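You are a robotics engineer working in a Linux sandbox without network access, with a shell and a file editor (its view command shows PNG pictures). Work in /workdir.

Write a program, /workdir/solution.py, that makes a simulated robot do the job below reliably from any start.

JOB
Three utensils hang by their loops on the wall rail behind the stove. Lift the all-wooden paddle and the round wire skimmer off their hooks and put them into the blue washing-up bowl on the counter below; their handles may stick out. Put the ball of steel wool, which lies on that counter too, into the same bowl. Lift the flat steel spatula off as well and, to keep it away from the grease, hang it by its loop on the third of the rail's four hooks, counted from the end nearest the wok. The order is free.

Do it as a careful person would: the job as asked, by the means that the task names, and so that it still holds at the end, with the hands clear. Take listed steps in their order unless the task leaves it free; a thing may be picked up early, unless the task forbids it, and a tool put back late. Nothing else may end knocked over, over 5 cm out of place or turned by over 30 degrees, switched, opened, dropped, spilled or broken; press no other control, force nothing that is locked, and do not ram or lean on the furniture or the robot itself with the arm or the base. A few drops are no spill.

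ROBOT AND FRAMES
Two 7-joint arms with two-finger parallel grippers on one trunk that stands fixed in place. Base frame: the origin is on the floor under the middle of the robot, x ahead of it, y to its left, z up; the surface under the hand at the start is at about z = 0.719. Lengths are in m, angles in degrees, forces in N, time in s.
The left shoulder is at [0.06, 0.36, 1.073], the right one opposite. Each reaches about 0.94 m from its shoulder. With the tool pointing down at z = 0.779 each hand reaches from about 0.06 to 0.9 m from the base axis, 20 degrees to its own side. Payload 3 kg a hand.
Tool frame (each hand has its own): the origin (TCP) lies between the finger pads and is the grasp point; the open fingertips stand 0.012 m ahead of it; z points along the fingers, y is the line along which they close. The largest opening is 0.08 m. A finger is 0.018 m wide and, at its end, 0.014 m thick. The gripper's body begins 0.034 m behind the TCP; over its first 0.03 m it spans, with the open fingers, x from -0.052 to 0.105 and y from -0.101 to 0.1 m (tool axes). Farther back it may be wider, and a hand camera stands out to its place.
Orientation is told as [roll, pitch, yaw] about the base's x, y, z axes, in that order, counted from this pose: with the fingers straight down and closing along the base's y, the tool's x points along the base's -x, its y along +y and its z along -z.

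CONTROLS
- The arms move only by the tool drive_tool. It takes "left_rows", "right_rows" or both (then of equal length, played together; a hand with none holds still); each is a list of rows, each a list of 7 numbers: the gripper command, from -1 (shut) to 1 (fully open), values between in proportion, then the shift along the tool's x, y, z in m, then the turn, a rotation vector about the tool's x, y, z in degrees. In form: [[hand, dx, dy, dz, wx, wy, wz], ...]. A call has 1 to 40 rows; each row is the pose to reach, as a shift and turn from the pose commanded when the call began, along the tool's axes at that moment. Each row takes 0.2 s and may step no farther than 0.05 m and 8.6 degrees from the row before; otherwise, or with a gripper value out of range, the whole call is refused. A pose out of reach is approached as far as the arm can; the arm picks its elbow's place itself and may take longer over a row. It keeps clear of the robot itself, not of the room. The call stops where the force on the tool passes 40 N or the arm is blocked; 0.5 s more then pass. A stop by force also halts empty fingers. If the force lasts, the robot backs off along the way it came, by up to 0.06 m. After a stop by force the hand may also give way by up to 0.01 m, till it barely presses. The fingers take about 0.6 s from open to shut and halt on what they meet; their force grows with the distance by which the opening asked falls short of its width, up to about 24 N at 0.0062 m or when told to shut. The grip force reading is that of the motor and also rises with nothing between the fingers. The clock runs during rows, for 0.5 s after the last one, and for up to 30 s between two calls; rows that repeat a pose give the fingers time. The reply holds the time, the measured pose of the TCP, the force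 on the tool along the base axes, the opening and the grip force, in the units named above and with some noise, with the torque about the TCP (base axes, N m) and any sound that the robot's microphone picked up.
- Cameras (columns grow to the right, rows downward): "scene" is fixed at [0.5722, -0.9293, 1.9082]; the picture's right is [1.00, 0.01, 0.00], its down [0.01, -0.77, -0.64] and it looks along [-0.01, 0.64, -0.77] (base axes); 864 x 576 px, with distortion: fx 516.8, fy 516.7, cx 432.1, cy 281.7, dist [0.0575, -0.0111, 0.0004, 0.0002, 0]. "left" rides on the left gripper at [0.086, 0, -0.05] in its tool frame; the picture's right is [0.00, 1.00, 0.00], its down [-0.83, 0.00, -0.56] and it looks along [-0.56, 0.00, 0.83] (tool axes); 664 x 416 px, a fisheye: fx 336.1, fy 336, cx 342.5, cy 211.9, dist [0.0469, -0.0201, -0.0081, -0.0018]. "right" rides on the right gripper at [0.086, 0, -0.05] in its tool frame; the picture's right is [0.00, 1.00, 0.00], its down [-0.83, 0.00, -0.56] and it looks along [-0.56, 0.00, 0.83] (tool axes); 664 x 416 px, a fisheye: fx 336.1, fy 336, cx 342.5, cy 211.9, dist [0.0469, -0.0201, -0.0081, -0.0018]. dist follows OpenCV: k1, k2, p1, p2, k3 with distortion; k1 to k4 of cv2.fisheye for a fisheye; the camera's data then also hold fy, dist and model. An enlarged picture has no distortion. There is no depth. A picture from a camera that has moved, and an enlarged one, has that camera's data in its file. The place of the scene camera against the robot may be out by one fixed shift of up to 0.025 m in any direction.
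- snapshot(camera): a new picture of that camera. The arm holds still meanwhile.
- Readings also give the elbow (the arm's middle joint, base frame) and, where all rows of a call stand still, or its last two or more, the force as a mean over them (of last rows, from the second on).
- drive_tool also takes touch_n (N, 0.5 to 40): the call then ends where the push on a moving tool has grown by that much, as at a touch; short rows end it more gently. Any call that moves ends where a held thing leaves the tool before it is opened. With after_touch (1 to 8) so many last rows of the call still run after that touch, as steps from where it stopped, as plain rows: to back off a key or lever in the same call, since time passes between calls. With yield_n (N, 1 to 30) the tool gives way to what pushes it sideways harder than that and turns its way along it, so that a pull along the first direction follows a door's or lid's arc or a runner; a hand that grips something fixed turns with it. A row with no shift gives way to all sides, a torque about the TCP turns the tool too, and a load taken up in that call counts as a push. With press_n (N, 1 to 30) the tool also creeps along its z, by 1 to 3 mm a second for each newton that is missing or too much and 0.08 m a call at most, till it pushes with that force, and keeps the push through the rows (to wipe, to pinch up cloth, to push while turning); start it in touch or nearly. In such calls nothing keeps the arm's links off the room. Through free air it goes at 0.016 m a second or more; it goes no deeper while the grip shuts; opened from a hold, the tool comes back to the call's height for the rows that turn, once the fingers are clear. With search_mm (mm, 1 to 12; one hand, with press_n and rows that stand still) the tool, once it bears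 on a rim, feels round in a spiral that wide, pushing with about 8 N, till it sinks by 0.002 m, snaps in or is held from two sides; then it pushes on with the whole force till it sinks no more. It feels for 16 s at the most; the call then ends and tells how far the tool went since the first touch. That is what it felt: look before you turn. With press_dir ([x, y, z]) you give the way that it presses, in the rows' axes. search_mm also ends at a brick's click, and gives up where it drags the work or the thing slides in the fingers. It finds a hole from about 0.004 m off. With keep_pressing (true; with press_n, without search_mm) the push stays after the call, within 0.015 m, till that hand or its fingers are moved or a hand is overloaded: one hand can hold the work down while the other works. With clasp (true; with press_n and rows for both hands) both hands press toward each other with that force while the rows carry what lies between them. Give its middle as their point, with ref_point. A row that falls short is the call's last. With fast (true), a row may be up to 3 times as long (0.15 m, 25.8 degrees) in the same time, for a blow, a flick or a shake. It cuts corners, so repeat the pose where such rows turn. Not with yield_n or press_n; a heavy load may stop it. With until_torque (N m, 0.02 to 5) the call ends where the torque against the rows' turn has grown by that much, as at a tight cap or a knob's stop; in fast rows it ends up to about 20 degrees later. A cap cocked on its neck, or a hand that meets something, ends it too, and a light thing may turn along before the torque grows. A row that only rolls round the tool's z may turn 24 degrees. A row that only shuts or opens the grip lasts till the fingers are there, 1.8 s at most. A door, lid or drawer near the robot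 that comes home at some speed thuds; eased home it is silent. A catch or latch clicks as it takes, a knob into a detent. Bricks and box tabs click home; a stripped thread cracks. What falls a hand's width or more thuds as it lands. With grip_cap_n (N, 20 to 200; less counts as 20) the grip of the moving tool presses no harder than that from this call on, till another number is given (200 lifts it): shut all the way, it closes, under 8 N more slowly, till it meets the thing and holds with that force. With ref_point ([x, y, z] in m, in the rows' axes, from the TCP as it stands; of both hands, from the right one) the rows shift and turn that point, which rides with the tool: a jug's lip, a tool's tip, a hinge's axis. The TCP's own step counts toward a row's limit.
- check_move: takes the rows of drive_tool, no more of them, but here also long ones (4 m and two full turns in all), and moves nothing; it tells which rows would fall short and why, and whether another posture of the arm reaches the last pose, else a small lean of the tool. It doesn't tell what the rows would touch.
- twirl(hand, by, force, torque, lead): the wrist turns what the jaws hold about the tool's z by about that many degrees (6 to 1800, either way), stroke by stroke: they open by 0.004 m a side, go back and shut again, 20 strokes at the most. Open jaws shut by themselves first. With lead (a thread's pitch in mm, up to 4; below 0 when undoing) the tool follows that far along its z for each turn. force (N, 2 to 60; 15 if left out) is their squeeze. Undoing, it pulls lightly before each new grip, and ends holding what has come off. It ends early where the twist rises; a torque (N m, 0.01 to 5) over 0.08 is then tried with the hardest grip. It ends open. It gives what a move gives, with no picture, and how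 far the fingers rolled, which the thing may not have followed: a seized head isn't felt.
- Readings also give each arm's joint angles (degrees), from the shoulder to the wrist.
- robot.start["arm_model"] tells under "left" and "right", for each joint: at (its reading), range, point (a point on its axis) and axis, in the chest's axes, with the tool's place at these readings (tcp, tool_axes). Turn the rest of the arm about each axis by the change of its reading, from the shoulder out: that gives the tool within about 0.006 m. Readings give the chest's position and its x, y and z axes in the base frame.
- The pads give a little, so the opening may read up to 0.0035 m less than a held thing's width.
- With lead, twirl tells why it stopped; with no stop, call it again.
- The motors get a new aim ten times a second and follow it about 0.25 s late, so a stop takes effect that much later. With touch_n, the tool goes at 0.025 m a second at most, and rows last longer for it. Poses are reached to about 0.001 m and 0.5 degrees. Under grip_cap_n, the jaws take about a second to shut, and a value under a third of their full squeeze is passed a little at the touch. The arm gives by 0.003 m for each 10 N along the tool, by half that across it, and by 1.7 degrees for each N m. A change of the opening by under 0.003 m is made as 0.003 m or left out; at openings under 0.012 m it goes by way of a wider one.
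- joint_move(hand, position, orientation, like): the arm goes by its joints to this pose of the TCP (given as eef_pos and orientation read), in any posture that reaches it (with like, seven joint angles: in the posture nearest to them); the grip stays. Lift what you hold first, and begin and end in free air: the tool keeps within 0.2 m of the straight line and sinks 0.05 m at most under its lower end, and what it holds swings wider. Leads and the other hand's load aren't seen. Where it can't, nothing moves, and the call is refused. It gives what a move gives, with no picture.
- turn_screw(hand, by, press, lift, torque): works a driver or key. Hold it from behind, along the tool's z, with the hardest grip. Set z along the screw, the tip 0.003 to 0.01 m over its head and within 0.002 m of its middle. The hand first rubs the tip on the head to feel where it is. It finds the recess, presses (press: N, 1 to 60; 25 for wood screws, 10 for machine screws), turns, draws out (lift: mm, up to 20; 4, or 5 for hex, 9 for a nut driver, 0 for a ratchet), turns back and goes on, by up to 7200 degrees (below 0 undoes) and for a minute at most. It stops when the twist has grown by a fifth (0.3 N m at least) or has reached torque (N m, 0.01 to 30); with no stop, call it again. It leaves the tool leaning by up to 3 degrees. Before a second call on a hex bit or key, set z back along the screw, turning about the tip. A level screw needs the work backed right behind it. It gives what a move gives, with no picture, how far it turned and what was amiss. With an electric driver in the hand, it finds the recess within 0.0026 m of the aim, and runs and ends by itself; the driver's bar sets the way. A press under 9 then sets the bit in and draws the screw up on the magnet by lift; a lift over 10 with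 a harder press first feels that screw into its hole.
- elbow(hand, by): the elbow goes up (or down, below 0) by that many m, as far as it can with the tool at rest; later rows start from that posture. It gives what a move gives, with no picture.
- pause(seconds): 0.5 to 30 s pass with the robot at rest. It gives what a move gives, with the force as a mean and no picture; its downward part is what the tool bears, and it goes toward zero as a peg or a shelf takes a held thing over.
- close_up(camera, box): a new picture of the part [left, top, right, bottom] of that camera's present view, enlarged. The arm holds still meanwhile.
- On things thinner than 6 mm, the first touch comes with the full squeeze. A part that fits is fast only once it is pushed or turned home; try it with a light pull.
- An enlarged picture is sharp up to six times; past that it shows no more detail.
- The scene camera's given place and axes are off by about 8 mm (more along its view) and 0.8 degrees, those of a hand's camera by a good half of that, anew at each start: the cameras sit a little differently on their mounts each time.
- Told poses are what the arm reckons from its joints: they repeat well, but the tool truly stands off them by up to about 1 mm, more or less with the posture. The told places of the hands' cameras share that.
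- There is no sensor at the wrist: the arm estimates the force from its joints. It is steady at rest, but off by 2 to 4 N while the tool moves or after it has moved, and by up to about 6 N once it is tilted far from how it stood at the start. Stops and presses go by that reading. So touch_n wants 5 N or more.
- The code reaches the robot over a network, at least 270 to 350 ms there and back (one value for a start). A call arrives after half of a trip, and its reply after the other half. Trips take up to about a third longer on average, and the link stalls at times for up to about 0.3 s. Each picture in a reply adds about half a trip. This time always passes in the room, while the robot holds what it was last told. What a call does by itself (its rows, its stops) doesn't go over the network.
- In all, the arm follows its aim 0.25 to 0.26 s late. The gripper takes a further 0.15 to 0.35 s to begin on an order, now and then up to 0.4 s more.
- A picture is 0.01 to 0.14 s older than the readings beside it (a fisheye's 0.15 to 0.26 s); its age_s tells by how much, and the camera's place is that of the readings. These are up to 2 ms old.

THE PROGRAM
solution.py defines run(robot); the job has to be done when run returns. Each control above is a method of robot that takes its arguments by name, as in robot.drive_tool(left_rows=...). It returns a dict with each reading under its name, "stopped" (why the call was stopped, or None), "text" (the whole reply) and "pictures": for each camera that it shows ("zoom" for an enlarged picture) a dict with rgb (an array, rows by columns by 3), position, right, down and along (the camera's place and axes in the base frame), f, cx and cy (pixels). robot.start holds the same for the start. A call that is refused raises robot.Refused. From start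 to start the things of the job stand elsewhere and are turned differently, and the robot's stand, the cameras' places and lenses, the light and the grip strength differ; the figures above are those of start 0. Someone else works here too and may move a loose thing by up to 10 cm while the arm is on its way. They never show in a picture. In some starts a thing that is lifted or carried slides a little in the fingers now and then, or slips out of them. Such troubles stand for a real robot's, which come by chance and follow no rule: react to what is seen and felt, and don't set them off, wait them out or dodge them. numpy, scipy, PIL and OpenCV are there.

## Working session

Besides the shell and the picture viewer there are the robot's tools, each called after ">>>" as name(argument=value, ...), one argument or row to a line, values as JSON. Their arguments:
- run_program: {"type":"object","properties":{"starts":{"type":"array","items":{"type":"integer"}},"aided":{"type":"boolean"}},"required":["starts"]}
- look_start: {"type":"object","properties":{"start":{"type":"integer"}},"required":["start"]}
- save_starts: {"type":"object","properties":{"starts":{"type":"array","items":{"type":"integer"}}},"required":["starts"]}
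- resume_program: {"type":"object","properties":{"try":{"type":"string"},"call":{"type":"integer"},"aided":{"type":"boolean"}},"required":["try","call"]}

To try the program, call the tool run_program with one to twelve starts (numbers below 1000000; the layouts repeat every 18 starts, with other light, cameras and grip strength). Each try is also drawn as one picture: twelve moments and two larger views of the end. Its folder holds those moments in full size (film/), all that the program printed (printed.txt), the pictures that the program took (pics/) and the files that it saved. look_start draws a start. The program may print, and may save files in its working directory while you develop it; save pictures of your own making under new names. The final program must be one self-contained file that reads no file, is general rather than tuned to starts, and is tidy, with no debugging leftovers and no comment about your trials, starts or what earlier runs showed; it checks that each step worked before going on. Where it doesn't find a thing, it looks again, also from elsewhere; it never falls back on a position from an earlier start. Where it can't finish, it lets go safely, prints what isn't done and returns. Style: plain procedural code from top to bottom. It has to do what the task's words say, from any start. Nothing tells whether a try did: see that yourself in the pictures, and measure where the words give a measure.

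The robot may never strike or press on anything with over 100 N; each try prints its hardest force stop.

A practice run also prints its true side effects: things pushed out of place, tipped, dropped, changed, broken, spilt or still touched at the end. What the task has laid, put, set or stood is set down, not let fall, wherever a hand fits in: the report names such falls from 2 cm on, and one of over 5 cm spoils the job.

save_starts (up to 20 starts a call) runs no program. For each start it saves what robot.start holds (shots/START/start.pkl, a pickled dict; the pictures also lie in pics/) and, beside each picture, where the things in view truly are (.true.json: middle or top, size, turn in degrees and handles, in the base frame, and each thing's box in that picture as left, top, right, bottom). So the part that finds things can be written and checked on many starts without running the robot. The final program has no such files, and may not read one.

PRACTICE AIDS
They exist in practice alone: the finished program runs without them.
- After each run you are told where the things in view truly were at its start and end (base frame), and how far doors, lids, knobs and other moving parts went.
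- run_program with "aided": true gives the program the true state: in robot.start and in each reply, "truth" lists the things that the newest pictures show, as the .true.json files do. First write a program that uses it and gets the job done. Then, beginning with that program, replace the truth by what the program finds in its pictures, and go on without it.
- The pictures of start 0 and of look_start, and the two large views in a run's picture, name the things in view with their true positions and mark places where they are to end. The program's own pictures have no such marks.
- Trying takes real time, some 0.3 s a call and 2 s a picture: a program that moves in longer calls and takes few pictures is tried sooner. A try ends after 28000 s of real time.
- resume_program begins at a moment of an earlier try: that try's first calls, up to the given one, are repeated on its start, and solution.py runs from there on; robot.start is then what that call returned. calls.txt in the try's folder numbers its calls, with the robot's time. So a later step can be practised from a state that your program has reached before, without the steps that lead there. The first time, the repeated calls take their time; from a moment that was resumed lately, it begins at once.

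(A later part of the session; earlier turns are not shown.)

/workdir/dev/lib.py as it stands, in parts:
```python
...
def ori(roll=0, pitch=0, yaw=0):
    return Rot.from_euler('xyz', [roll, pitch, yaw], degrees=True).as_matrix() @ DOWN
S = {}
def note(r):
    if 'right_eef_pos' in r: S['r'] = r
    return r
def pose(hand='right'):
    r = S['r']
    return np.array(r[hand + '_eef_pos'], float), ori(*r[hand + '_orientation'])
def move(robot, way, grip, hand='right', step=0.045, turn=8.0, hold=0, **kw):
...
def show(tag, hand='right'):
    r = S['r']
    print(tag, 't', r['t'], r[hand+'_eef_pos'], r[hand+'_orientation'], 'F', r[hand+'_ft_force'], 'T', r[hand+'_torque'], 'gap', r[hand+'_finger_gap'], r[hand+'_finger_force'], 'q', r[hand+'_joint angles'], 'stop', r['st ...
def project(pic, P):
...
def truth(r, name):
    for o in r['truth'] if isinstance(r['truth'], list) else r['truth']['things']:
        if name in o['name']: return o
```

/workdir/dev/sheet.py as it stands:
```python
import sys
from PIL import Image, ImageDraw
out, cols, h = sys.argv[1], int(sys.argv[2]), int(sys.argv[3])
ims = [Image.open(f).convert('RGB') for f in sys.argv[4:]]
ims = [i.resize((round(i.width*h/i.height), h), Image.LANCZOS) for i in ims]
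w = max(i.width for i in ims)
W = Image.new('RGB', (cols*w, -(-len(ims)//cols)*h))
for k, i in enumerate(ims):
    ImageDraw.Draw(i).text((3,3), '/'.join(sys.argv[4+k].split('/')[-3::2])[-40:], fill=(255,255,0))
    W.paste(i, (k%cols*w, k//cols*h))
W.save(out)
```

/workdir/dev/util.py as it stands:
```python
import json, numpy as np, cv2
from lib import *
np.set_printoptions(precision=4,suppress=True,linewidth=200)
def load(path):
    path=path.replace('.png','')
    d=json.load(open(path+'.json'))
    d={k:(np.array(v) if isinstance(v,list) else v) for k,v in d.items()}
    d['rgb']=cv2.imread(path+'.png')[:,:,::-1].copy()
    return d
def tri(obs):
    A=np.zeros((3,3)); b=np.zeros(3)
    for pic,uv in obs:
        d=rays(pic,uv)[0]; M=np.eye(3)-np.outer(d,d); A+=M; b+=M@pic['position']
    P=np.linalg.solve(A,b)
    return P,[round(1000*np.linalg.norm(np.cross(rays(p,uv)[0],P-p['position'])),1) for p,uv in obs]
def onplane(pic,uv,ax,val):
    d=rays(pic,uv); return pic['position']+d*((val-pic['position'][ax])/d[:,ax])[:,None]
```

>>> run_program(
  starts=[2],
  aided=true,
)

```text
start 2: the program ran to its end; ended at 31 s after 23 calls; force stops 0; side effects: none; picture: runs/004_start2/film.png
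truly, at the start (base frame, m): wooden rice paddle middle [0.908, -0.37, 1.222], turned -90.0 degrees; washing up bowl middle [0.657, -0.432, 0.794], turned -10.0 degrees; noodle skimmer middle [0.909, -0.24, 1.21], turned -90.0 degrees; steel scourer middle [0.374, -0.002, 0.737], turned 42.0 degrees; wok spatula middle [0.908, -0.11, 1.217], turned -90.0 degrees; utensil peg three top [0.908, -0.37, 1.383], turned -90.0 degrees
truly, at the end (base frame, m): wooden rice paddle middle [0.908, -0.37, 1.222], turned -90.0 degrees; washing up bowl middle [0.657, -0.432, 0.794], turned -10.0 degrees; noodle skimmer middle [0.909, -0.24, 1.21], turned -90.0 degrees; steel scourer middle [0.374, -0.002, 0.737], turned 42.0 degrees; wok spatula middle [0.908, -0.11, 1.217], turned -90.0 degrees; utensil peg three top [0.908, -0.37, 1.383], turned -90.0 degrees; sticky rice pot middle [0.63, -0.005, 0.943], turned 0.0 degrees
truly, parts that move: right ring knob turns from 0 (shut) to 160 (open) degrees: -0 at the start, -0 to -0 on the way, -0 at the end; left ring knob turns from 0 (shut) to 160 (open) degrees: -0 at the start, -0 to -0 on the way, -0 at the end
a t 2.7 [0.6197, -0.4202, 1.1205] [-0.1, 20.0, 0.2] F [-1.9, -0.7, 2.8] T [0.03, -0.37, 0.05] gap 0.0799 0.1 q [-2.2, 14.4, -3.7, 89.7, -1.2, 95.8, -6.0] stop None
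a t 5.0 [0.5199, -0.4197, 0.9997] [0.2, 0.2, -0.3] F [-2.5, -0.7, 1.2] T [-0.02, -0.25, 0.16] gap 0.0799 0.1 q [-2.8, -8.9, -4.5, 140.0, -0.7, 49.0, -6.6] stop None
a t 7.9 [0.4, -0.2499, 0.9493] [-0.6, 0.2, 60.1] F [-1.9, -0.6, 1.5] T [-0.08, -0.3, 0.02] gap 0.0799 0.1 q [15.9, -21.9, 2.4, 161.9, 0.6, 39.8, -42.4] stop None
a t 11.6 [0.3538, -0.0014, 0.9011] [0.3, 10.4, -0.2] F [-2.4, 0.0, 2.6] T [0.21, -0.44, 0.02] gap 0.0799 0.1 q [24.2, 5.5, 24.3, 139.4, 8.5, 42.5, 42.2] stop None
a t 14.2 [0.3548, -0.0022, 0.8312] [0.0, -10.1, -0.1] F [-1.2, -0.7, 1.9] T [-0.07, -0.24, 0.32] gap 0.0799 0.1 q [37.2, 13.3, 10.6, 146.1, -35.7, 17.0, 81.4] stop None
a t 18.8 [0.4509, -0.2998, 1.2489] [0.2, 0.0, 0.3] F [-0.2, -0.2, -0.1] T [-0.14, 0.1, 0.0] gap 0.0799 0.0 q [19.0, -29.1, -7.7, 121.2, -3.6, 87.6, 12.1] stop None
l t 22.3 [0.4499, -0.0009, 1.2493] [0.6, -56.2, -90.6] F [-2.0, -1.0, -1.8] T [-0.26, -0.09, 0.0] gap 0.0799 0.0 q [77.4, -28.3, -37.2, 130.8, 39.9, 40.4, -76.1] stop None
c t 29.4 [0.4492, -0.3001, 1.2508] [0.1, 0.1, -89.8] F [-1.2, -1.6, 1.7] T [0.11, -0.16, -0.09] gap 0.02 0.1 q [1.5, -29.2, 5.4, 121.1, 2.7, 87.9, 95.9] stop None
```

```bash
cd /workdir; P=runs/004_start2/pics; ls $P | grep png | tr '\n' ' '; python3 dev/sheet.py pics/a.png 3 416 $(ls $P/*_right.png | tail -n +2) $(ls $P/*_left.png | tail -n 1); python3 dev/sheet.py pics/b.png 3 500 $P/*_zoom.png
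```

```text
000_left.png 000_right.png 000_scene.png 002_right.png 004_right.png 007_right.png 008_zoom.png 011_right.png 012_zoom.png 014_right.png 015_zoom.png 019_left.png 020_zoom.png 023_left.png 024_zoom.png 026_left.png 027_zoom.png 
```

View /workdir/pics/a.png

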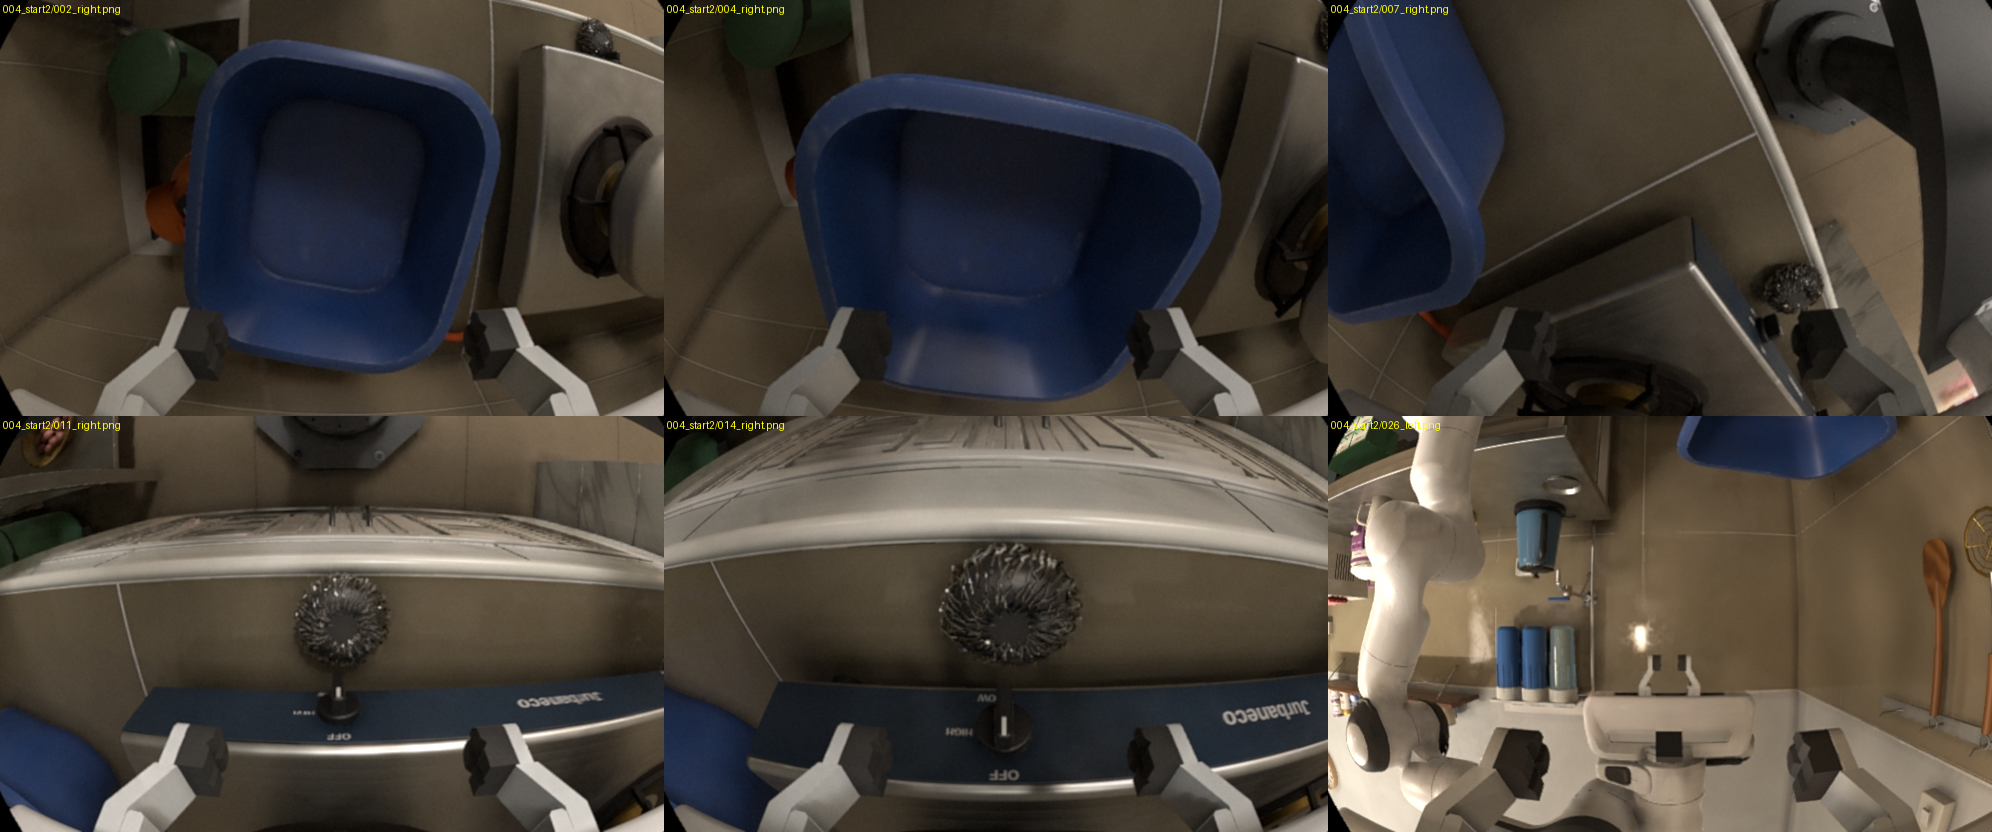

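View /workdir/pics/b.png

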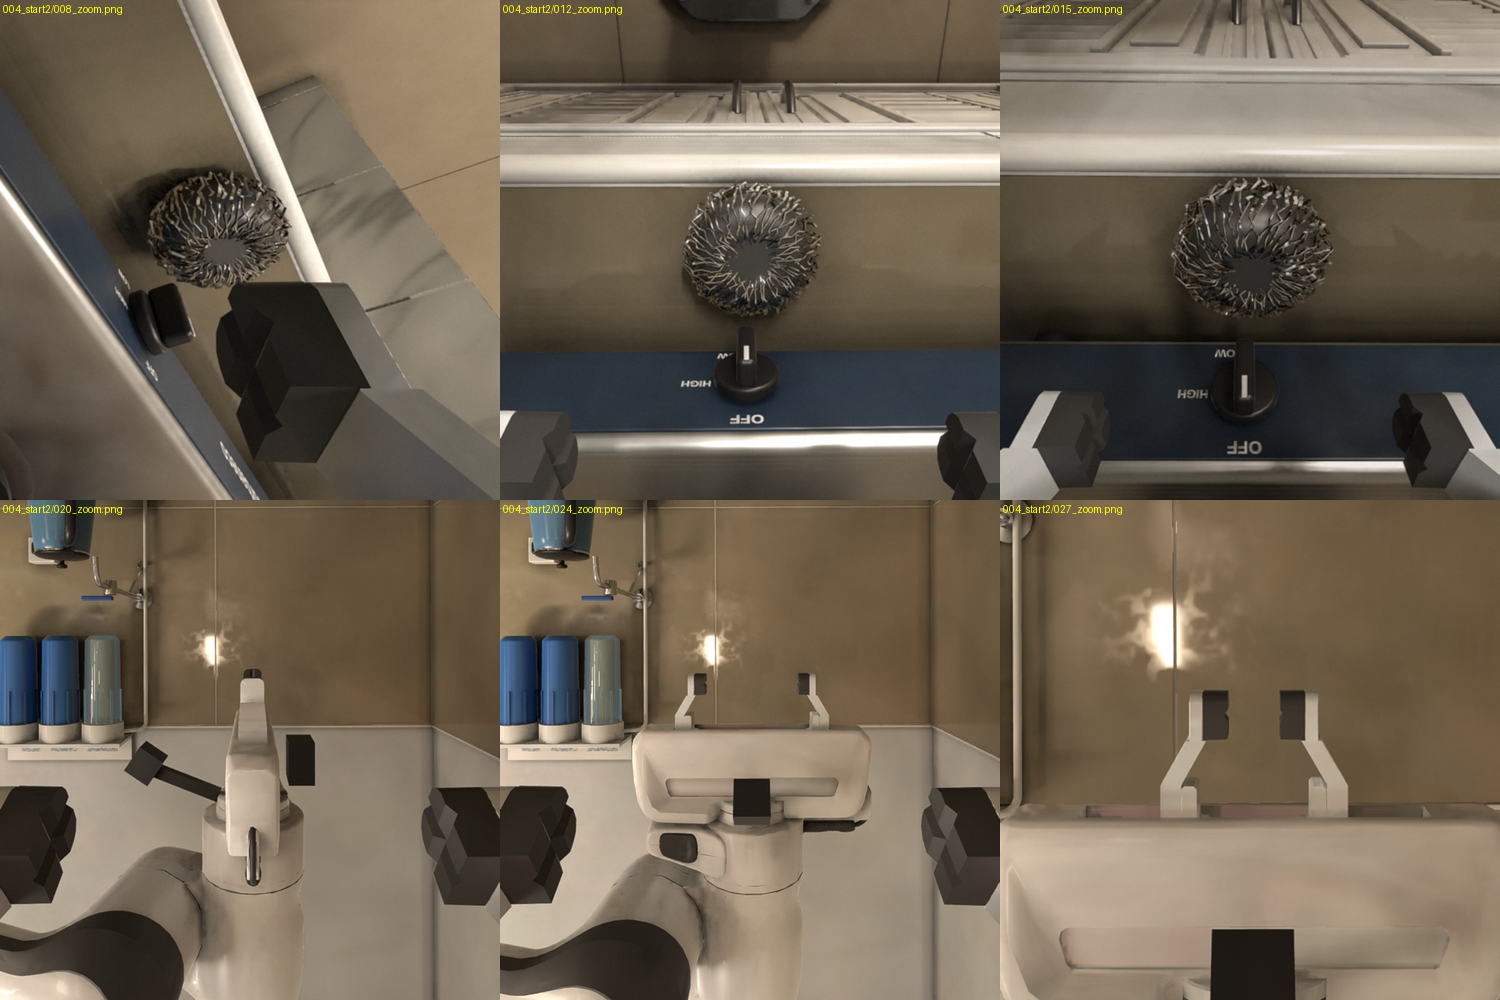

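```bash
cd /workdir/dev; python3 - <<'EOF'
from util import *
L=lambda n: load('../runs/004_start2/pics/'+n)
k=664/500
a,b,c=L('012_zoom'),L('015_zoom'),L('008_zoom')
print('knob mark',tri([(a,np.array((246.5,353))*k),(b,np.array((244.5,386))*k),(c,np.array((190,335))*k)]))
print('knob low front',tri([(a,np.array((246.5,327))*k),(b,np.array((244.5,340))*k),(c,np.array((175,284))*k)]))
print('scourer top',tri([(a,np.array((250,266))*k),(b,np.array((250,273))*k),(c,np.array((225,252))*k)]))
print('scourer l/r',onplane(a,np.array([(183,252),(321,252)])*k,2,0.737))
r2,r4,r7,r11=L('002_right'),L('004_right'),L('007_right'),L('011_right')
print('stove top corner',tri([(r7,(365,263)),(r2,(545,45)),(r4,(634,59))]))
print('stove low corner',tri([(r7,(362,217)),(r11,(150,271))]))
print('edge',onplane(a,np.array([(100,184),(400,184)])*k,2,0.719))
g=L('020_zoom'); print('gripper',onplane(g,np.array([(252,170),(287,235),(315,240),(315,285),(226,270),(280,270),(238,203),(124,263),(147,240),(146,286),(203,310),(303,310),(303,480)])*k,1,-0.3)-[.4509,-.3,1.2489])
# bowl
import matplotlib
EOF
python3 - <<'EOF'
import sys; sys.path.insert(0,'/workdir/dev')
from util import *
r2=load('/workdir/runs/004_start2/pics/002_right')
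def ortho(pic,z,c,yaw,half=0.22,res=0.001):
    g=np.arange(-half,half,res); U,V=np.meshgrid(g,g); a=np.radians(yaw)
    P=np.stack([c[0]+U*np.cos(a)-V*np.sin(a),c[1]+U*np.sin(a)+V*np.cos(a),np.full_like(U,z)],-1).reshape(-1,3)
    uv=project(pic,P).reshape(*U.shape,2).astype(np.float32)
    im=cv2.remap(pic['rgb'],uv[...,0],uv[...,1],cv2.INTER_LINEAR)
    im=(255*(im/255.)**0.6).astype(np.uint8)
    for t in range(20,440,20): im[t,218:223]=255; im[218:223,t]=255
    return im
im=np.hstack([ortho(r2,z,(0.657,-0.432),-10) for z in (0.869,0.726)])
cv2.imwrite('/workdir/pics/a.png',cv2.resize(im[:,:,::-1],None,fx=1.6,fy=1.6))
EOF
```

```text
knob mark (array([ 0.403 , -0.0037,  0.7888]), [np.float64(1.7), np.float64(2.1), np.float64(3.7)])
knob low front (array([ 0.404 , -0.0044,  0.7628]), [np.float64(0.2), np.float64(0.2), np.float64(0.3)])
scourer top (array([ 0.3744, -0.0019,  0.7511]), [np.float64(1.2), np.float64(2.0), np.float64(1.3)])
scourer l/r [[ 0.3737 -0.0374  0.737 ]
 [ 0.3743  0.0348  0.737 ]]
stove top corner (array([ 0.4339, -0.1612,  0.8062]), [np.float64(1.4), np.float64(1.1), np.float64(2.3)])
stove low corner (array([ 0.4286, -0.1666,  0.7505]), [np.float64(1.4), np.float64(1.4)])
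edge [[ 0.3419 -0.0816  0.719 ]
 [ 0.3428  0.0778  0.719 ]]
gripper [[ 0.0003  0.     -0.0139]
 [ 0.0306  0.      0.0424]
 [ 0.0548  0.      0.0468]
 [ 0.0548  0.      0.0858]
 [-0.0223  0.      0.0726]
 [ 0.0245  0.      0.0727]
 [-0.0118  0.      0.0146]
 [-0.1105  0.      0.0664]
 [-0.0906  0.      0.0465]
 [-0.0915  0.      0.0864]
 [-0.0422  0.      0.1073]
 [ 0.0444  0.      0.1074]
 [ 0.0442  0.      0.2551]]Traceback (most recent call last):
  File "<stdin>", line 15, in <module>
ModuleNotFoundError: No module named 'matplotlib'
```

View /workdir/pics/a.png

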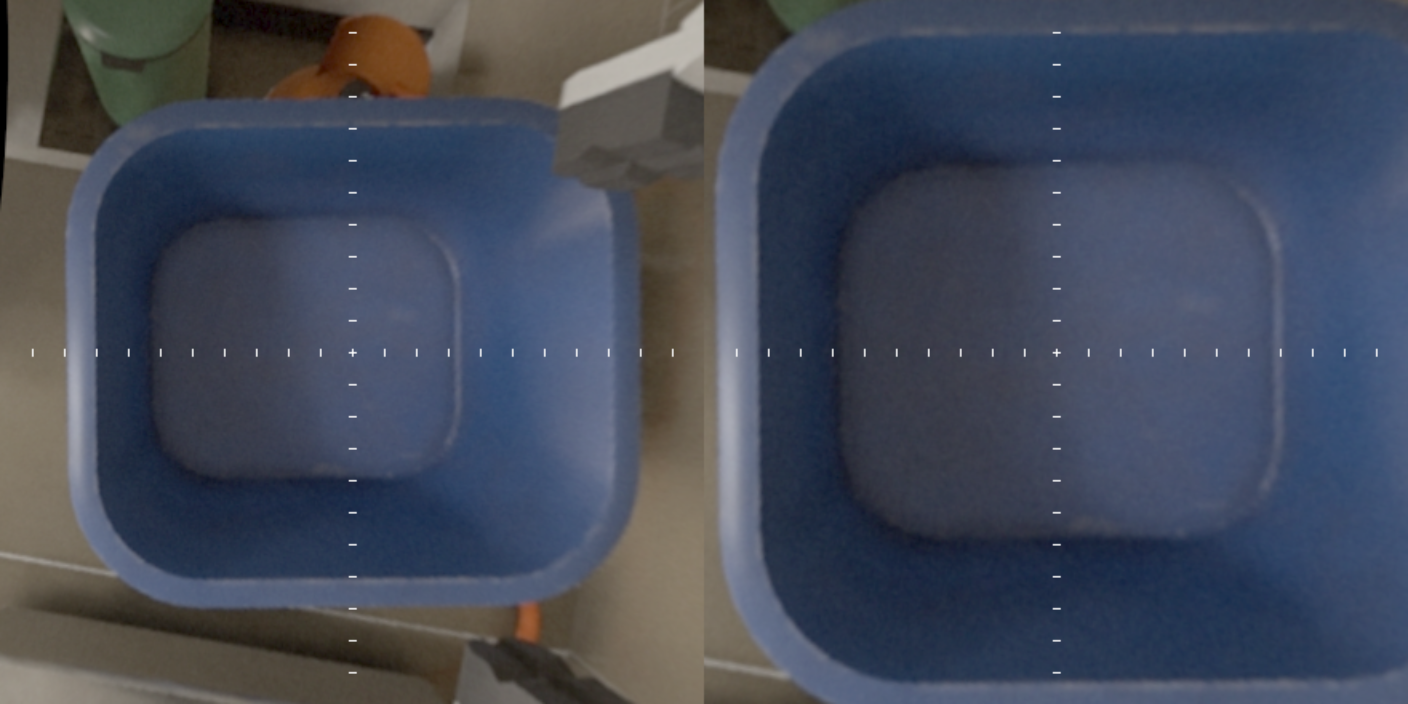

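```bash
cd /workdir/dev; cat > e3.py <<'EOF'
def tr(robot, name, tag=''):
    o = truth(S['r'], name)
    print('     ', tag, name, o and {k: o[k] for k in ('centre', 'yaw', 'tilt', 'foot_top_z')})
def grip(robot, g, n=2):
    p, R = pose()
    return note(robot.drive_tool(right_rows=[[g, 0, 0, 0, 0, 0, 0]] * n))
def snap(robot, cam='right'):
    return robot.snapshot(camera=cam)['pictures'][cam]
def take(robot, name, ring, d, pitch, yaw):
    R = ori(0, pitch, yaw)
    g = ring - [0, 0, d]
    move(robot, [(g - [0.16, 0, 0.03], ori(0, -65, yaw)), (g - 0.06 * R[:, 2], R)], 0.5); show('pre')
    move(robot, (g, R), 0.5, step=0.02); show('at')
    grip(robot, -1); show('shut'); snap(robot); snap(robot, 'scene'); tr(robot, name)
    move(robot, [(g + [0, 0, 0.007], R), (g + [-0.023, 0, 0.007], R), (g + [-0.036, 0, 0.019], R), (g + [-0.065, 0, 0.019], R)], -1, step=0.008, touch_n=8); show('off'); snap(robot); tr(robot, name)
    return g, R
def run(robot):
    note(robot.start)
    T = robot.start
    h3 = np.array(truth(T, 'peg')['top']); b = truth(T, 'bowl'); s = np.array(truth(T, 'scourer')['centre'])
    bc = np.array(b['centre']); yaw = (b['yaw'] + 45) % 90 - 45
    long = abs((b['yaw'] - yaw + 90) % 180 - 90) < 10
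    half = 0.1375 if long else 0.1175
    ax = np.array([np.cos(np.radians(yaw)), np.sin(np.radians(yaw)), 0]); side = np.array([-ax[1], ax[0], 0])
    R = ori(0, -25, 0); g = np.array([s[0] - 0.004, s[1], 0.742])
    move(robot, [([0.42, -0.25, 1.05], ori(0, 0, 0)), (g - 0.1 * R[:, 2], R)], 1); show('pre')
    move(robot, (g, R), 1, step=0.015, touch_n=8); show('at'); snap(robot); tr(robot, 'scourer')
    grip(robot, -1); show('shut'); snap(robot); tr(robot, 'scourer')
    move(robot, [(g - 0.08 * R[:, 2], R), ([0.38, s[1] - 0.1, 0.95], ori(0, 0, 0))], -1); show('up'); snap(robot); tr(robot, 'scourer')
    q = np.array([*(bc + 0.04 * ax)[:2], 0.751]); R = ori(0, 0, yaw)
    move(robot, [([q[0], q[1], 0.97], R), (q, R)], -1); show('in'); tr(robot, 'scourer')
    grip(robot, 1); tr(robot, 'scourer')
    move(robot, ([q[0], q[1], 1.05], R), 1); snap(robot); tr(robot, 'scourer')
    for name, k, L, off, pitch in (('paddle', 0, 0.322, -0.045, -80), ('skimmer', 1, 0.346, 0.045, -90)):
        ring = h3 + [0, 0.13 * k, -0.006]; d = 0.09
        g, R = take(robot, name, ring, d, pitch, 0)
        al = np.degrees(np.arctan2(0.146, 2 * half + 0.025 - 0.01))
        Rp = Rot.from_euler('yz', [90 - al, yaw], degrees=True).as_matrix()
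        tip = np.array([*(bc - ax * (half - 0.01) + off * side)[:2], 0.726 + 0.012])
        q = tip + Rp @ [0, 0, L - d]
        move(robot, [(g + [-0.12, 0, -0.04], ori(0, -65, 0)), (q + [0, 0, 0.2], Rp @ R)], -1); show('over'); snap(robot); tr(robot, name)
        move(robot, (q, Rp @ R), -1, step=0.02); show('in'); snap(robot); snap(robot, 'scene'); tr(robot, name)
        grip(robot, 0.1); show('open'); tr(robot, name)
        move(robot, (q + [0, 0, 0.2], Rp @ R), 0.1); snap(robot); tr(robot, name); tr(robot, 'bowl')
    ring = h3 + [0, 0.26, -0.006]
    g, R = take(robot, 'spatula', ring, 0.10, -80, 8)
    g = g - [0, 0.26, 0]
    move(robot, (g + [-0.065, 0, 0.019], R), -1); show('front'); snap(robot); tr(robot, 'spatula')
    move(robot, [(g + [-0.036, 0, 0.019], R), (g + [-0.023, 0, 0.007], R), (g + [0, 0, 0.007], R)], -1, step=0.008, touch_n=8); show('on'); tr(robot, 'spatula')
    move(robot, (g + [0, 0, -0.006], R), -1, step=0.003, touch_n=6); show('down'); tr(robot, 'spatula')
    grip(robot, 0.5); tr(robot, 'spatula')
    move(robot, (g - 0.12 * R[:, 2], ori(0, -70, 8)), 0.5); show('end'); snap(robot); tr(robot, 'spatula')
EOF
cat lib.py e3.py > ../solution.py
```

```text
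(no output)
```

>>> run_program(
  starts=[2],
  aided=true,
)

```text
start 2: the program ran to its end; ended at 101 s after 55 calls; force stops 2, the hardest at 40 N; side effects: none; picture: runs/005_start2/film.png
truly, at the start (base frame, m): wooden rice paddle middle [0.908, -0.37, 1.222], turned -90.0 degrees; washing up bowl middle [0.657, -0.432, 0.794], turned -10.0 degrees; noodle skimmer middle [0.909, -0.24, 1.21], turned -90.0 degrees; steel scourer middle [0.374, -0.002, 0.737], turned 42.0 degrees; wok spatula middle [0.908, -0.11, 1.217], turned -90.0 degrees; utensil peg three top [0.908, -0.37, 1.383], turned -90.0 degrees
truly, at the end (base frame, m): wooden rice paddle middle [0.667, -0.483, 0.8], turned -100.0 degrees; washing up bowl middle [0.657, -0.432, 0.794], turned -10.0 degrees; noodle skimmer middle [0.695, -0.395, 0.807], turned -100.0 degrees; steel scourer middle [0.686, -0.448, 0.741], turned 53.0 degrees; wok spatula middle [0.919, -0.072, 0.747], turned 23.0 degrees; utensil peg three top [0.908, -0.37, 1.383], turned -90.0 degrees; extractor fan switch middle [0.909, -0.34, 1.55], turned to -10.0 degrees (shut -10.0, open 10.0)
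truly, parts that move: right ring knob turns from 0 (shut) to 160 (open) degrees: -0 at the start, -0 to -0 on the way, -0 at the end; left ring knob turns from 0 (shut) to 160 (open) degrees: -0 at the start, -0 to -0 on the way, -0 at the end; stove cupboard right door turns from 0 (shut) to 105 (open) degrees: 0 at the start, 0 to 0 on the way, 0 at the end; stove cupboard left door turns from 0 (shut) to 105 (open) degrees: 0 at the start, 0 to 0 on the way, 0 at the end; extractor fan switch turns from -10 (shut) to 10 (open) degrees: -10 at the start, -10 to -10 on the way, -10 at the end
02]}
       bowl {'centre': [0.657, -0.432, 0.794], 'yaw': -10.0, 'tilt': 0, 'foot_top_z': [0.719, 0.869]}
pre t 75.5 [0.848, -0.1162, 1.2892] [-0.1, -80.3, 8.1] F [0.4, 2.3, 2.6] T [-0.23, 0.21, 0.09] gap 0.0601 0.1 q [-23.3, 37.5, 55.1, 74.8, -112.4, 21.6, 85.4] stop None
at t 77.2 [0.9091, -0.1118, 1.2765] [-0.5, -80.0, 8.4] F [2.2, 1.8, 2.8] T [-0.17, 0.16, -0.06] gap 0.0601 0.0 q [-12.7, 52.4, 53.6, 54.2, -106.0, 21.8, 68.3] stop None
shut t 79.0 [0.9089, -0.1116, 1.2757] [-0.9, -80.1, 8.7] F [1.9, 2.2, 2.5] T [-0.14, 0.2, 0.03] gap 0.0182 35.1 q [-12.7, 52.3, 53.4, 54.4, -106.3, 21.8, 68.7] stop None
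       spatula {'centre': [0.909, -0.114, 1.217], 'yaw': -90.0, 'tilt': 1, 'foot_top_z': [1.044, 1.389]}
off t 83.0 [0.8802, -0.1105, 1.2878] [0.2, -79.8, 7.9] F [0.7, -0.2, 1.0] T [-0.1, 0.05, 0.29] gap 0.0182 35.1 q [-18.2, 45.8, 55.7, 64.5, -108.5, 22.8, 74.9] stop stopped in row 8 (right hand): the force on the tool changed by as much as was asked; the commanded pose now lies on the row's line, as far along as the tool got
       spatula {'centre': [0.882, -0.112, 1.229], 'yaw': -89.0, 'tilt': 2, 'foot_top_z': [1.056, 1.401]}
front t 85.2 [0.8606, -0.2034, 1.2927] [-17.7, -79.0, 27.7] F [3.3, 0.1, 2.0] T [-0.22, 0.08, 0.43] gap 0.0013 4.8 q [-31.7, 37.6, 54.7, 75.0, -106.4, 11.5, 74.6] stop stopped in row 4 (right hand): the force on the tool passed its limit at 40 N (the readings are from after the stop); the commanded pose is now the measured one
       spatula {'centre': [0.844, -0.225, 1.278], 'yaw': -157.0, 'tilt': 36, 'foot_top_z': [1.123, 1.434]}
on t 95.0 [0.9054, -0.371, 1.2838] [8.2, -80.4, -0.4] F [0.9, 1.2, 2.7] T [-0.19, 0.05, 0.04] gap 0.0 27.6 q [-39.8, 48.9, 55.5, 66.7, -85.4, 2.7, 48.3] stop None
       spatula {'centre': [0.919, -0.072, 0.747], 'yaw': 23.0, 'tilt': 95, 'foot_top_z': [0.685, 0.808]}
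down t 96.9 [0.9081, -0.3699, 1.271] [-0.5, -80.1, 8.2] F [0.7, 1.1, 2.0] T [-0.41, 0.07, 0.15] gap 0.0 27.5 q [-38.8, 49.1, 53.5, 66.3, -87.4, 2.2, 49.7] stop None
       spatula {'centre': [0.919, -0.072, 0.747], 'yaw': 23.0, 'tilt': 95, 'foot_top_z': [0.685, 0.808]}
       spatula {'centre': [0.919, -0.072, 0.747], 'yaw': 23.0, 'tilt': 95, 'foot_top_z': [0.685, 0.808]}
end t 100.4 [0.7912, -0.3867, 1.2983] [0.3, -70.1, 7.7] F [2.0, 1.1, 3.1] T [-0.14, 0.21, 0.1] gap 0.0603 0.0 q [-72.2, 32.5, 77.9, 99.2, -68.9, 7.1, 37.5] stop None
       spatula {'centre': [0.919, -0.072, 0.747], 'yaw': 23.0, 'tilt': 95, 'foot_top_z': [0.685, 0.808]}
```

```bash
cd /workdir; head -48 runs/005_start2/printed.txt | cut -c1-250;  P=runs/005_start2/pics; ls $P | grep png | tr '\n' ' '
```

```text
pre t 4.7 [0.3279, -0.0029, 0.8325] [-0.1, -24.9, -0.4] F [-0.3, 0.7, 2.5] T [-0.17, -0.07, 0.17] gap 0.0799 0.0 q [-59.1, -24.2, 118.1, 153.8, -21.2, 3.0, 84.8] stop None
at t 9.6 [0.3696, -0.0013, 0.7422] [0.0, -24.8, 0.2] F [0.1, 0.4, 1.4] T [-0.15, 0.03, 0.16] gap 0.0799 0.1 q [-83.6, -41.1, 139.1, 144.6, -18.7, -9.5, 84.2] stop None
       scourer {'centre': [0.374, -0.002, 0.737], 'yaw': 42.0, 'tilt': 0, 'foot_top_z': [0.719, 0.754]}
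shut t 12.4 [0.3694, -0.0012, 0.7425] [0.0, -24.8, 0.2] F [-0.1, 0.4, 1.9] T [-0.14, 0.02, 0.16] gap 0.0406 20.0 q [-83.6, -41.0, 139.1, 144.6, -18.7, -9.5, 84.2] stop None
       scourer {'centre': [0.374, -0.002, 0.737], 'yaw': 42.0, 'tilt': 1, 'foot_top_z': [0.719, 0.755]}
up t 15.3 [0.3799, -0.1026, 0.9497] [0.3, -0.5, 0.3] F [-0.8, 0.5, 2.1] T [-0.02, -0.18, -0.08] gap 0.0382 32.3 q [-78.4, 27.2, 114.6, 150.9, -35.2, 46.3, 64.3] stop None
       scourer {'centre': [0.381, -0.103, 0.943], 'yaw': 45.0, 'tilt': 24, 'foot_top_z': [0.906, 0.98]}
in t 20.1 [0.696, -0.441, 0.7619] [-0.3, 0.6, -10.0] F [-3.0, 0.7, 5.6] T [-0.14, -0.22, -0.1] gap 0.036 33.1 q [-50.0, 59.3, 48.0, 99.6, -57.4, 50.0, 35.1] stop stopped in row 16 (right hand): the force on the tool passed its limit at 40 N (the read
       scourer {'centre': [0.694, -0.442, 0.752], 'yaw': 39.0, 'tilt': 31, 'foot_top_z': [0.717, 0.788]}
       scourer {'centre': [0.686, -0.448, 0.741], 'yaw': 53.0, 'tilt': 0, 'foot_top_z': [0.723, 0.758]}
       scourer {'centre': [0.686, -0.448, 0.741], 'yaw': 53.0, 'tilt': 0, 'foot_top_z': [0.723, 0.758]}
pre t 28.6 [0.8483, -0.3686, 1.2972] [-0.6, -80.1, 0.7] F [0.9, 0.4, 2.9] T [0.0, 0.35, -0.02] gap 0.0599 0.1 q [-44.6, 30.6, 50.0, 79.6, -109.8, 5.1, 87.2] stop None
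at t 30.3 [0.9079, -0.3696, 1.2875] [-0.5, -80.1, 0.6] F [1.1, 1.1, 2.5] T [0.02, 0.16, 0.21] gap 0.0599 0.1 q [-35.6, 44.0, 48.6, 65.1, -96.9, 8.2, 66.3] stop None
shut t 32.4 [0.9081, -0.3705, 1.2882] [-0.4, -80.1, 0.1] F [1.1, 1.2, 0.0] T [-0.04, -0.14, 0.1] gap 0.0182 35.5 q [-35.4, 43.8, 48.3, 65.0, -97.4, 8.5, 67.1] stop None
       paddle {'centre': [0.908, -0.373, 1.222], 'yaw': -90.0, 'tilt': 0, 'foot_top_z': [1.055, 1.389]}
off t 37.3 [0.8434, -0.3701, 1.3048] [0.0, -79.9, 0.1] F [2.3, 0.1, 1.5] T [0.03, 0.29, 0.24] gap 0.0182 34.8 q [-45.8, 29.5, 50.6, 80.7, -106.6, 4.7, 84.7] stop None
       paddle {'centre': [0.843, -0.372, 1.236], 'yaw': -89.0, 'tilt': 0, 'foot_top_z': [1.069, 1.403]}
over t 40.6 [0.7278, -0.4895, 1.0428] [0.2, -16.8, -9.9] F [-1.0, 0.8, 0.8] T [-0.2, -0.21, 0.03] gap 0.0182 35.2 q [-68.5, 35.0, 67.2, 103.7, -42.7, 50.2, 24.4] stop None
       paddle {'centre': [0.667, -0.48, 1.012], 'yaw': -100.0, 'tilt': 63, 'foot_top_z': [0.927, 1.096]}
in t 44.2 [0.7272, -0.4914, 0.8421] [-0.3, -16.9, -9.9] F [0.0, -0.8, 0.4] T [-0.11, -0.04, 0.31] gap 0.0182 35.2 q [-55.2, 49.1, 46.7, 105.2, -61.9, 33.4, 36.9] stop None
       paddle {'centre': [0.666, -0.482, 0.811], 'yaw': -100.0, 'tilt': 63, 'foot_top_z': [0.727, 0.895]}
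open t 47.0 [0.7271, -0.4917, 0.8422] [-0.3, -16.9, -9.9] F [-0.9, -0.6, 0.6] T [-0.1, -0.09, 0.28] gap 0.0442 0.0 q [-55.2, 49.1, 46.7, 105.2, -61.9, 33.5, 36.9] stop None
       paddle {'centre': [0.667, -0.483, 0.8], 'yaw': -100.0, 'tilt': 63, 'foot_top_z': [0.717, 0.884]}
       paddle {'centre': [0.667, -0.483, 0.8], 'yaw': -100.0, 'tilt': 63, 'foot_top_z': [0.717, 0.884]}
       bowl {'centre': [0.657, -0.432, 0.794], 'yaw': -10.0, 'tilt': 0, 'foot_top_z': [0.719, 0.869]}
pre t 52.8 [0.8501, -0.2392, 1.2857] [-23.4, -89.8, 23.1] F [1.9, 1.8, 2.0] T [0.02, -0.05, -0.04] gap 0.0602 0.1 q [-39.8, 34.4, 62.6, 83.5, -140.4, 25.5, 111.9] stop None
at t 54.5 [0.9077, -0.2401, 1.2876] [-137.0, -90.0, 137.0] F [2.2, 1.7, 1.4] T [-0.14, 0.05, -0.08] gap 0.0602 0.0 q [-28.5, 46.8, 58.1, 64.7, -136.6, 21.9, 98.7] stop None
shut t 56.3 [0.9077, -0.2405, 1.2876] [-145.3, -89.9, 145.3] F [1.9, 2.1, 2.8] T [-0.11, 0.15, -0.12] gap 0.0182 35.2 q [-28.5, 46.8, 58.1, 64.7, -136.7, 21.9, 98.8] stop None
       skimmer {'centre': [0.909, -0.243, 1.21], 'yaw': -90.0, 'tilt': 1, 'foot_top_z': [1.031, 1.389]}
off t 60.3 [0.8764, -0.2391, 1.2996] [-16.7, -90.0, 16.8] F [1.3, 1.5, 2.6] T [-0.11, 0.18, 0.23] gap 0.0181 34.9 q [-34.1, 39.4, 59.7, 74.2, -136.6, 23.0, 104.3] stop stopped in row 8 (right hand): the force on the tool changed by as much as was ask
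       skimmer {'centre': [0.878, -0.241, 1.222], 'yaw': -89.0, 'tilt': 0, 'foot_top_z': [1.043, 1.401]}
over t 63.8 [0.7648, -0.4045, 1.0523] [-0.1, -27.1, -10.0] F [0.1, 1.5, -0.1] T [-0.24, -0.1, 0.04] gap 0.0181 35.2 q [-60.3, 36.2, 66.3, 103.9, -55.7, 42.4, 40.3] stop None
       skimmer {'centre': [0.697, -0.394, 1.016], 'yaw': -100.0, 'tilt': 63, 'foot_top_z': [0.923, 1.108]}
in t 67.2 [0.7638, -0.4053, 0.8534] [0.3, -26.3, -10.2] F [0.4, -0.1, 0.8] T [-0.07, 0.09, 0.22] gap 0.0181 34.5 q [-47.4, 50.9, 46.8, 102.8, -77.8, 29.4, 56.5] stop None
       skimmer {'centre': [0.696, -0.395, 0.817], 'yaw': -100.0, 'tilt': 64, 'foot_top_z': [0.727, 0.908]}
open t 70.0 [0.7639, -0.4055, 0.8531] [0.3, -26.3, -10.2] F [0.0, -0.1, 1.8] T [-0.1, 0.09, 0.25] gap 0.0441 0.1 q [-47.4, 50.9, 46.7, 102.7, -77.8, 29.5, 56.5] stop None
       skimmer {'centre': [0.695, -0.395, 0.807], 'yaw': -100.0, 'tilt': 62, 'foot_top_z': [0.711, 0.902]}
       skimmer {'centre': [0.695, -0.395, 0.807], 'yaw': -100.0, 'tilt': 62, 'foot_top_z': [0.711, 0.902]}
       bowl {'centre': [0.657, -0.432, 0.794], 'yaw': -10.0, 'tilt': 0, 'foot_top_z': [0.719, 0.869]}
pre t 75.5 [0.848, -0.1162, 1.2892] [-0.1, -80.3, 8.1] F [0.4, 2.3, 2.6] T [-0.23, 0.21, 0.09] gap 0.0601 0.1 q [-23.3, 37.5, 55.1, 74.8, -112.4, 21.6, 85.4] stop None
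at t 77.2 [0.9091, -0.1118, 1.2765] [-0.5, -80.0, 8.4] F [2.2, 1.8, 2.8] T [-0.17, 0.16, -0.06] gap 0.0601 0.0 q [-12.7, 52.4, 53.6, 54.2, -106.0, 21.8, 68.3] stop None
shut t 79.0 [0.9089, -0.1116, 1.2757] [-0.9, -80.1, 8.7] F [1.9, 2.2, 2.5] T [-0.14, 0.2, 0.03] gap 0.0182 35.1 q [-12.7, 52.3, 53.4, 54.4, -106.3, 21.8, 68.7] stop None
       spatula {'centre': [0.909, -0.114, 1.217], 'yaw': -90.0, 'tilt': 1, 'foot_top_z': [1.044, 1.389]}
off t 83.0 [0.8802, -0.1105, 1.2878] [0.2, -79.8, 7.9] F [0.7, -0.2, 1.0] T [-0.1, 0.05, 0.29] gap 0.0182 35.1 q [-18.2, 45.8, 55.7, 64.5, -108.5, 22.8, 74.9] stop stopped in row 8 (right hand): the force on the tool changed by as much as was asked; 
       spatula {'centre': [0.882, -0.112, 1.229], 'yaw': -89.0, 'tilt': 2, 'foot_top_z': [1.056, 1.401]}
front t 85.2 [0.8606, -0.2034, 1.2927] [-17.7, -79.0, 27.7] F [3.3, 0.1, 2.0] T [-0.22, 0.08, 0.43] gap 0.0013 4.8 q [-31.7, 37.6, 54.7, 75.0, -106.4, 11.5, 74.6] stop stopped in row 4 (right hand): the force on the tool passed its limit at 40 N (the
       spatula {'centre': [0.844, -0.225, 1.278], 'yaw': -157.0, 'tilt': 36, 'foot_top_z': [1.123, 1.434]}
on t 95.0 [0.9054, -0.371, 1.2838] [8.2, -80.4, -0.4] F [0.9, 1.2, 2.7] T [-0.19, 0.05, 0.04] gap 0.0 27.6 q [-39.8, 48.9, 55.5, 66.7, -85.4, 2.7, 48.3] stop None
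000_left.png 000_right.png 000_scene.png 004_right.png 006_right.png 009_right.png 014_right.png 019_right.png 020_scene.png 022_right.png 025_right.png 027_right.png 028_scene.png 031_right.png 036_right.png 037_scene.png 039_right.png 042_right.png 044_right.png 045_scene.png 048_right.png 053_right.png 054_scene.png 056_right.png 059_right.png 066_right.png 
```

View /workdir/runs/005_start2/film.png

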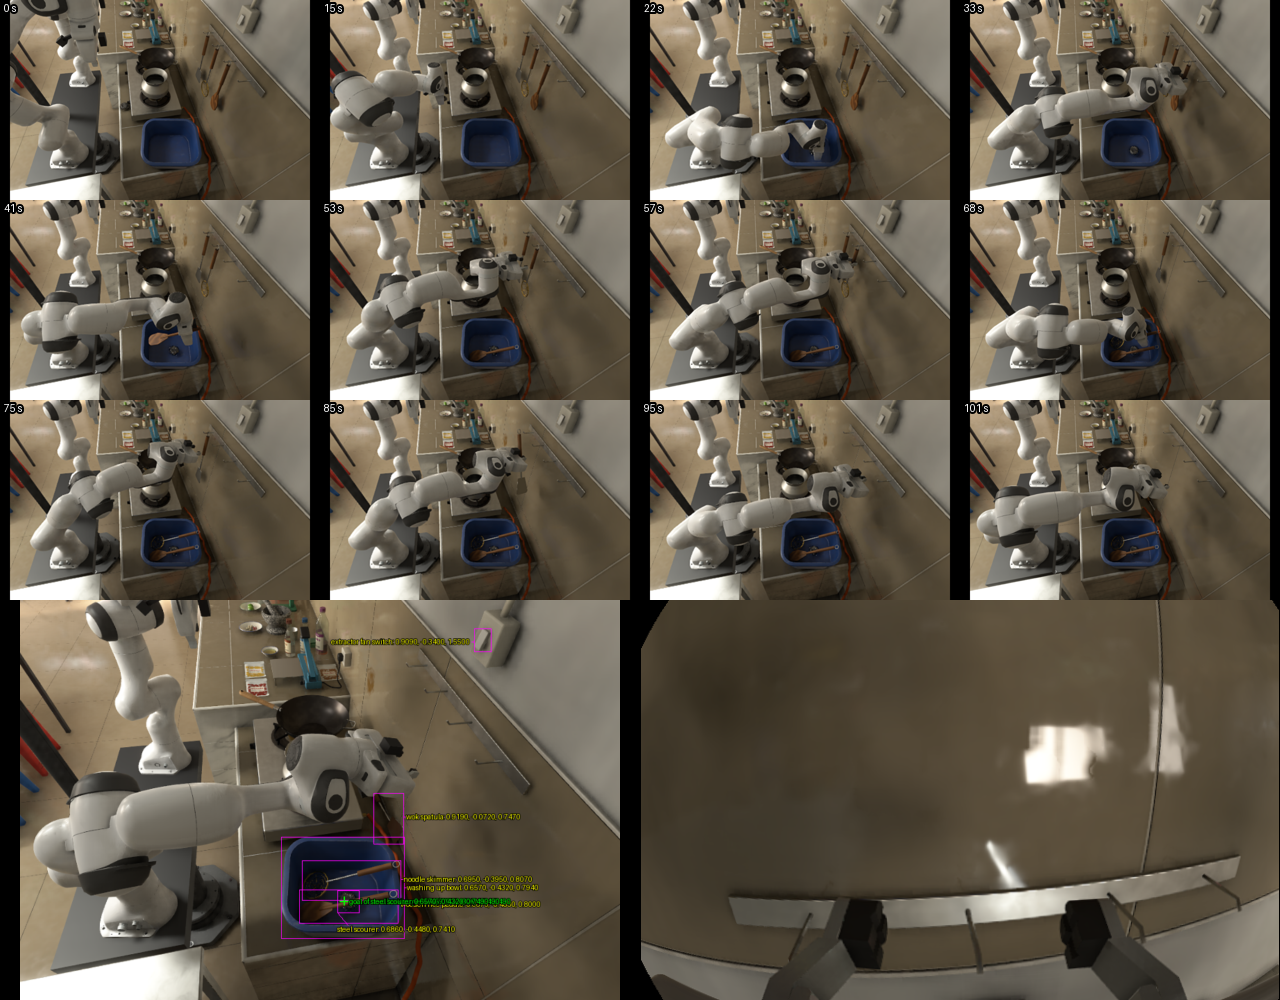

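```bash
cd /workdir; P=runs/005_start2/pics; python3 dev/sheet.py pics/a.png 3 380 $P/{004,006,009,019,022,027,039,048,056}_right.png; cd dev; cat > e4.py <<'EOF'
exec_src = None
def run(robot):
    note(robot.start)
    T = robot.start
    h3 = np.array(truth(T, 'peg')['top'])
    ring = h3 + [0, 0, -0.006]; R = ori(0, -80, 0); g = ring - [0, 0, 0.09]
    move(robot, [(g - [0.2, 0, 0.05], ori(0, -55, 0)), (g - 0.06 * R[:, 2], R)], 0.5); show('pre')
    move(robot, (g, R), 0.5, step=0.02); show('at')
    note(robot.drive_tool(right_rows=[[-1, 0, 0, 0, 0, 0, 0]] * 2)); show('shut')
    g, R = pose()
    for dx, z0 in ((0, 0.006), (-0.02, 0.006), (-0.026, 0.007), (-0.030, 0.008), (-0.034, 0.012), (-0.038, 0.016), (-0.042, 0.018)):
        r = move(robot, (g + [dx, 0, z0], R), -1, step=0.002, touch_n=5)
        print('go', dx, z0, (pose()[0] - g).round(4), r['right_ft_force'], bool(r['stopped']))
        if r['stopped']: continue
        for s in (1, -1):
            r = move(robot, (g + [dx, 0, z0 + s * 0.013], R), -1, step=0.001, touch_n=5)
            print('   probe', s, (pose()[0] - g).round(4), r['right_ft_force'], bool(r['stopped']), truth(r, 'paddle')['centre'], truth(r, 'paddle')['tilt'])
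            move(robot, (g + [dx, 0, z0], R), -1, step=0.003)
EOF
cat lib.py e4.py > ../solution.py
```

```text
(no output)
```

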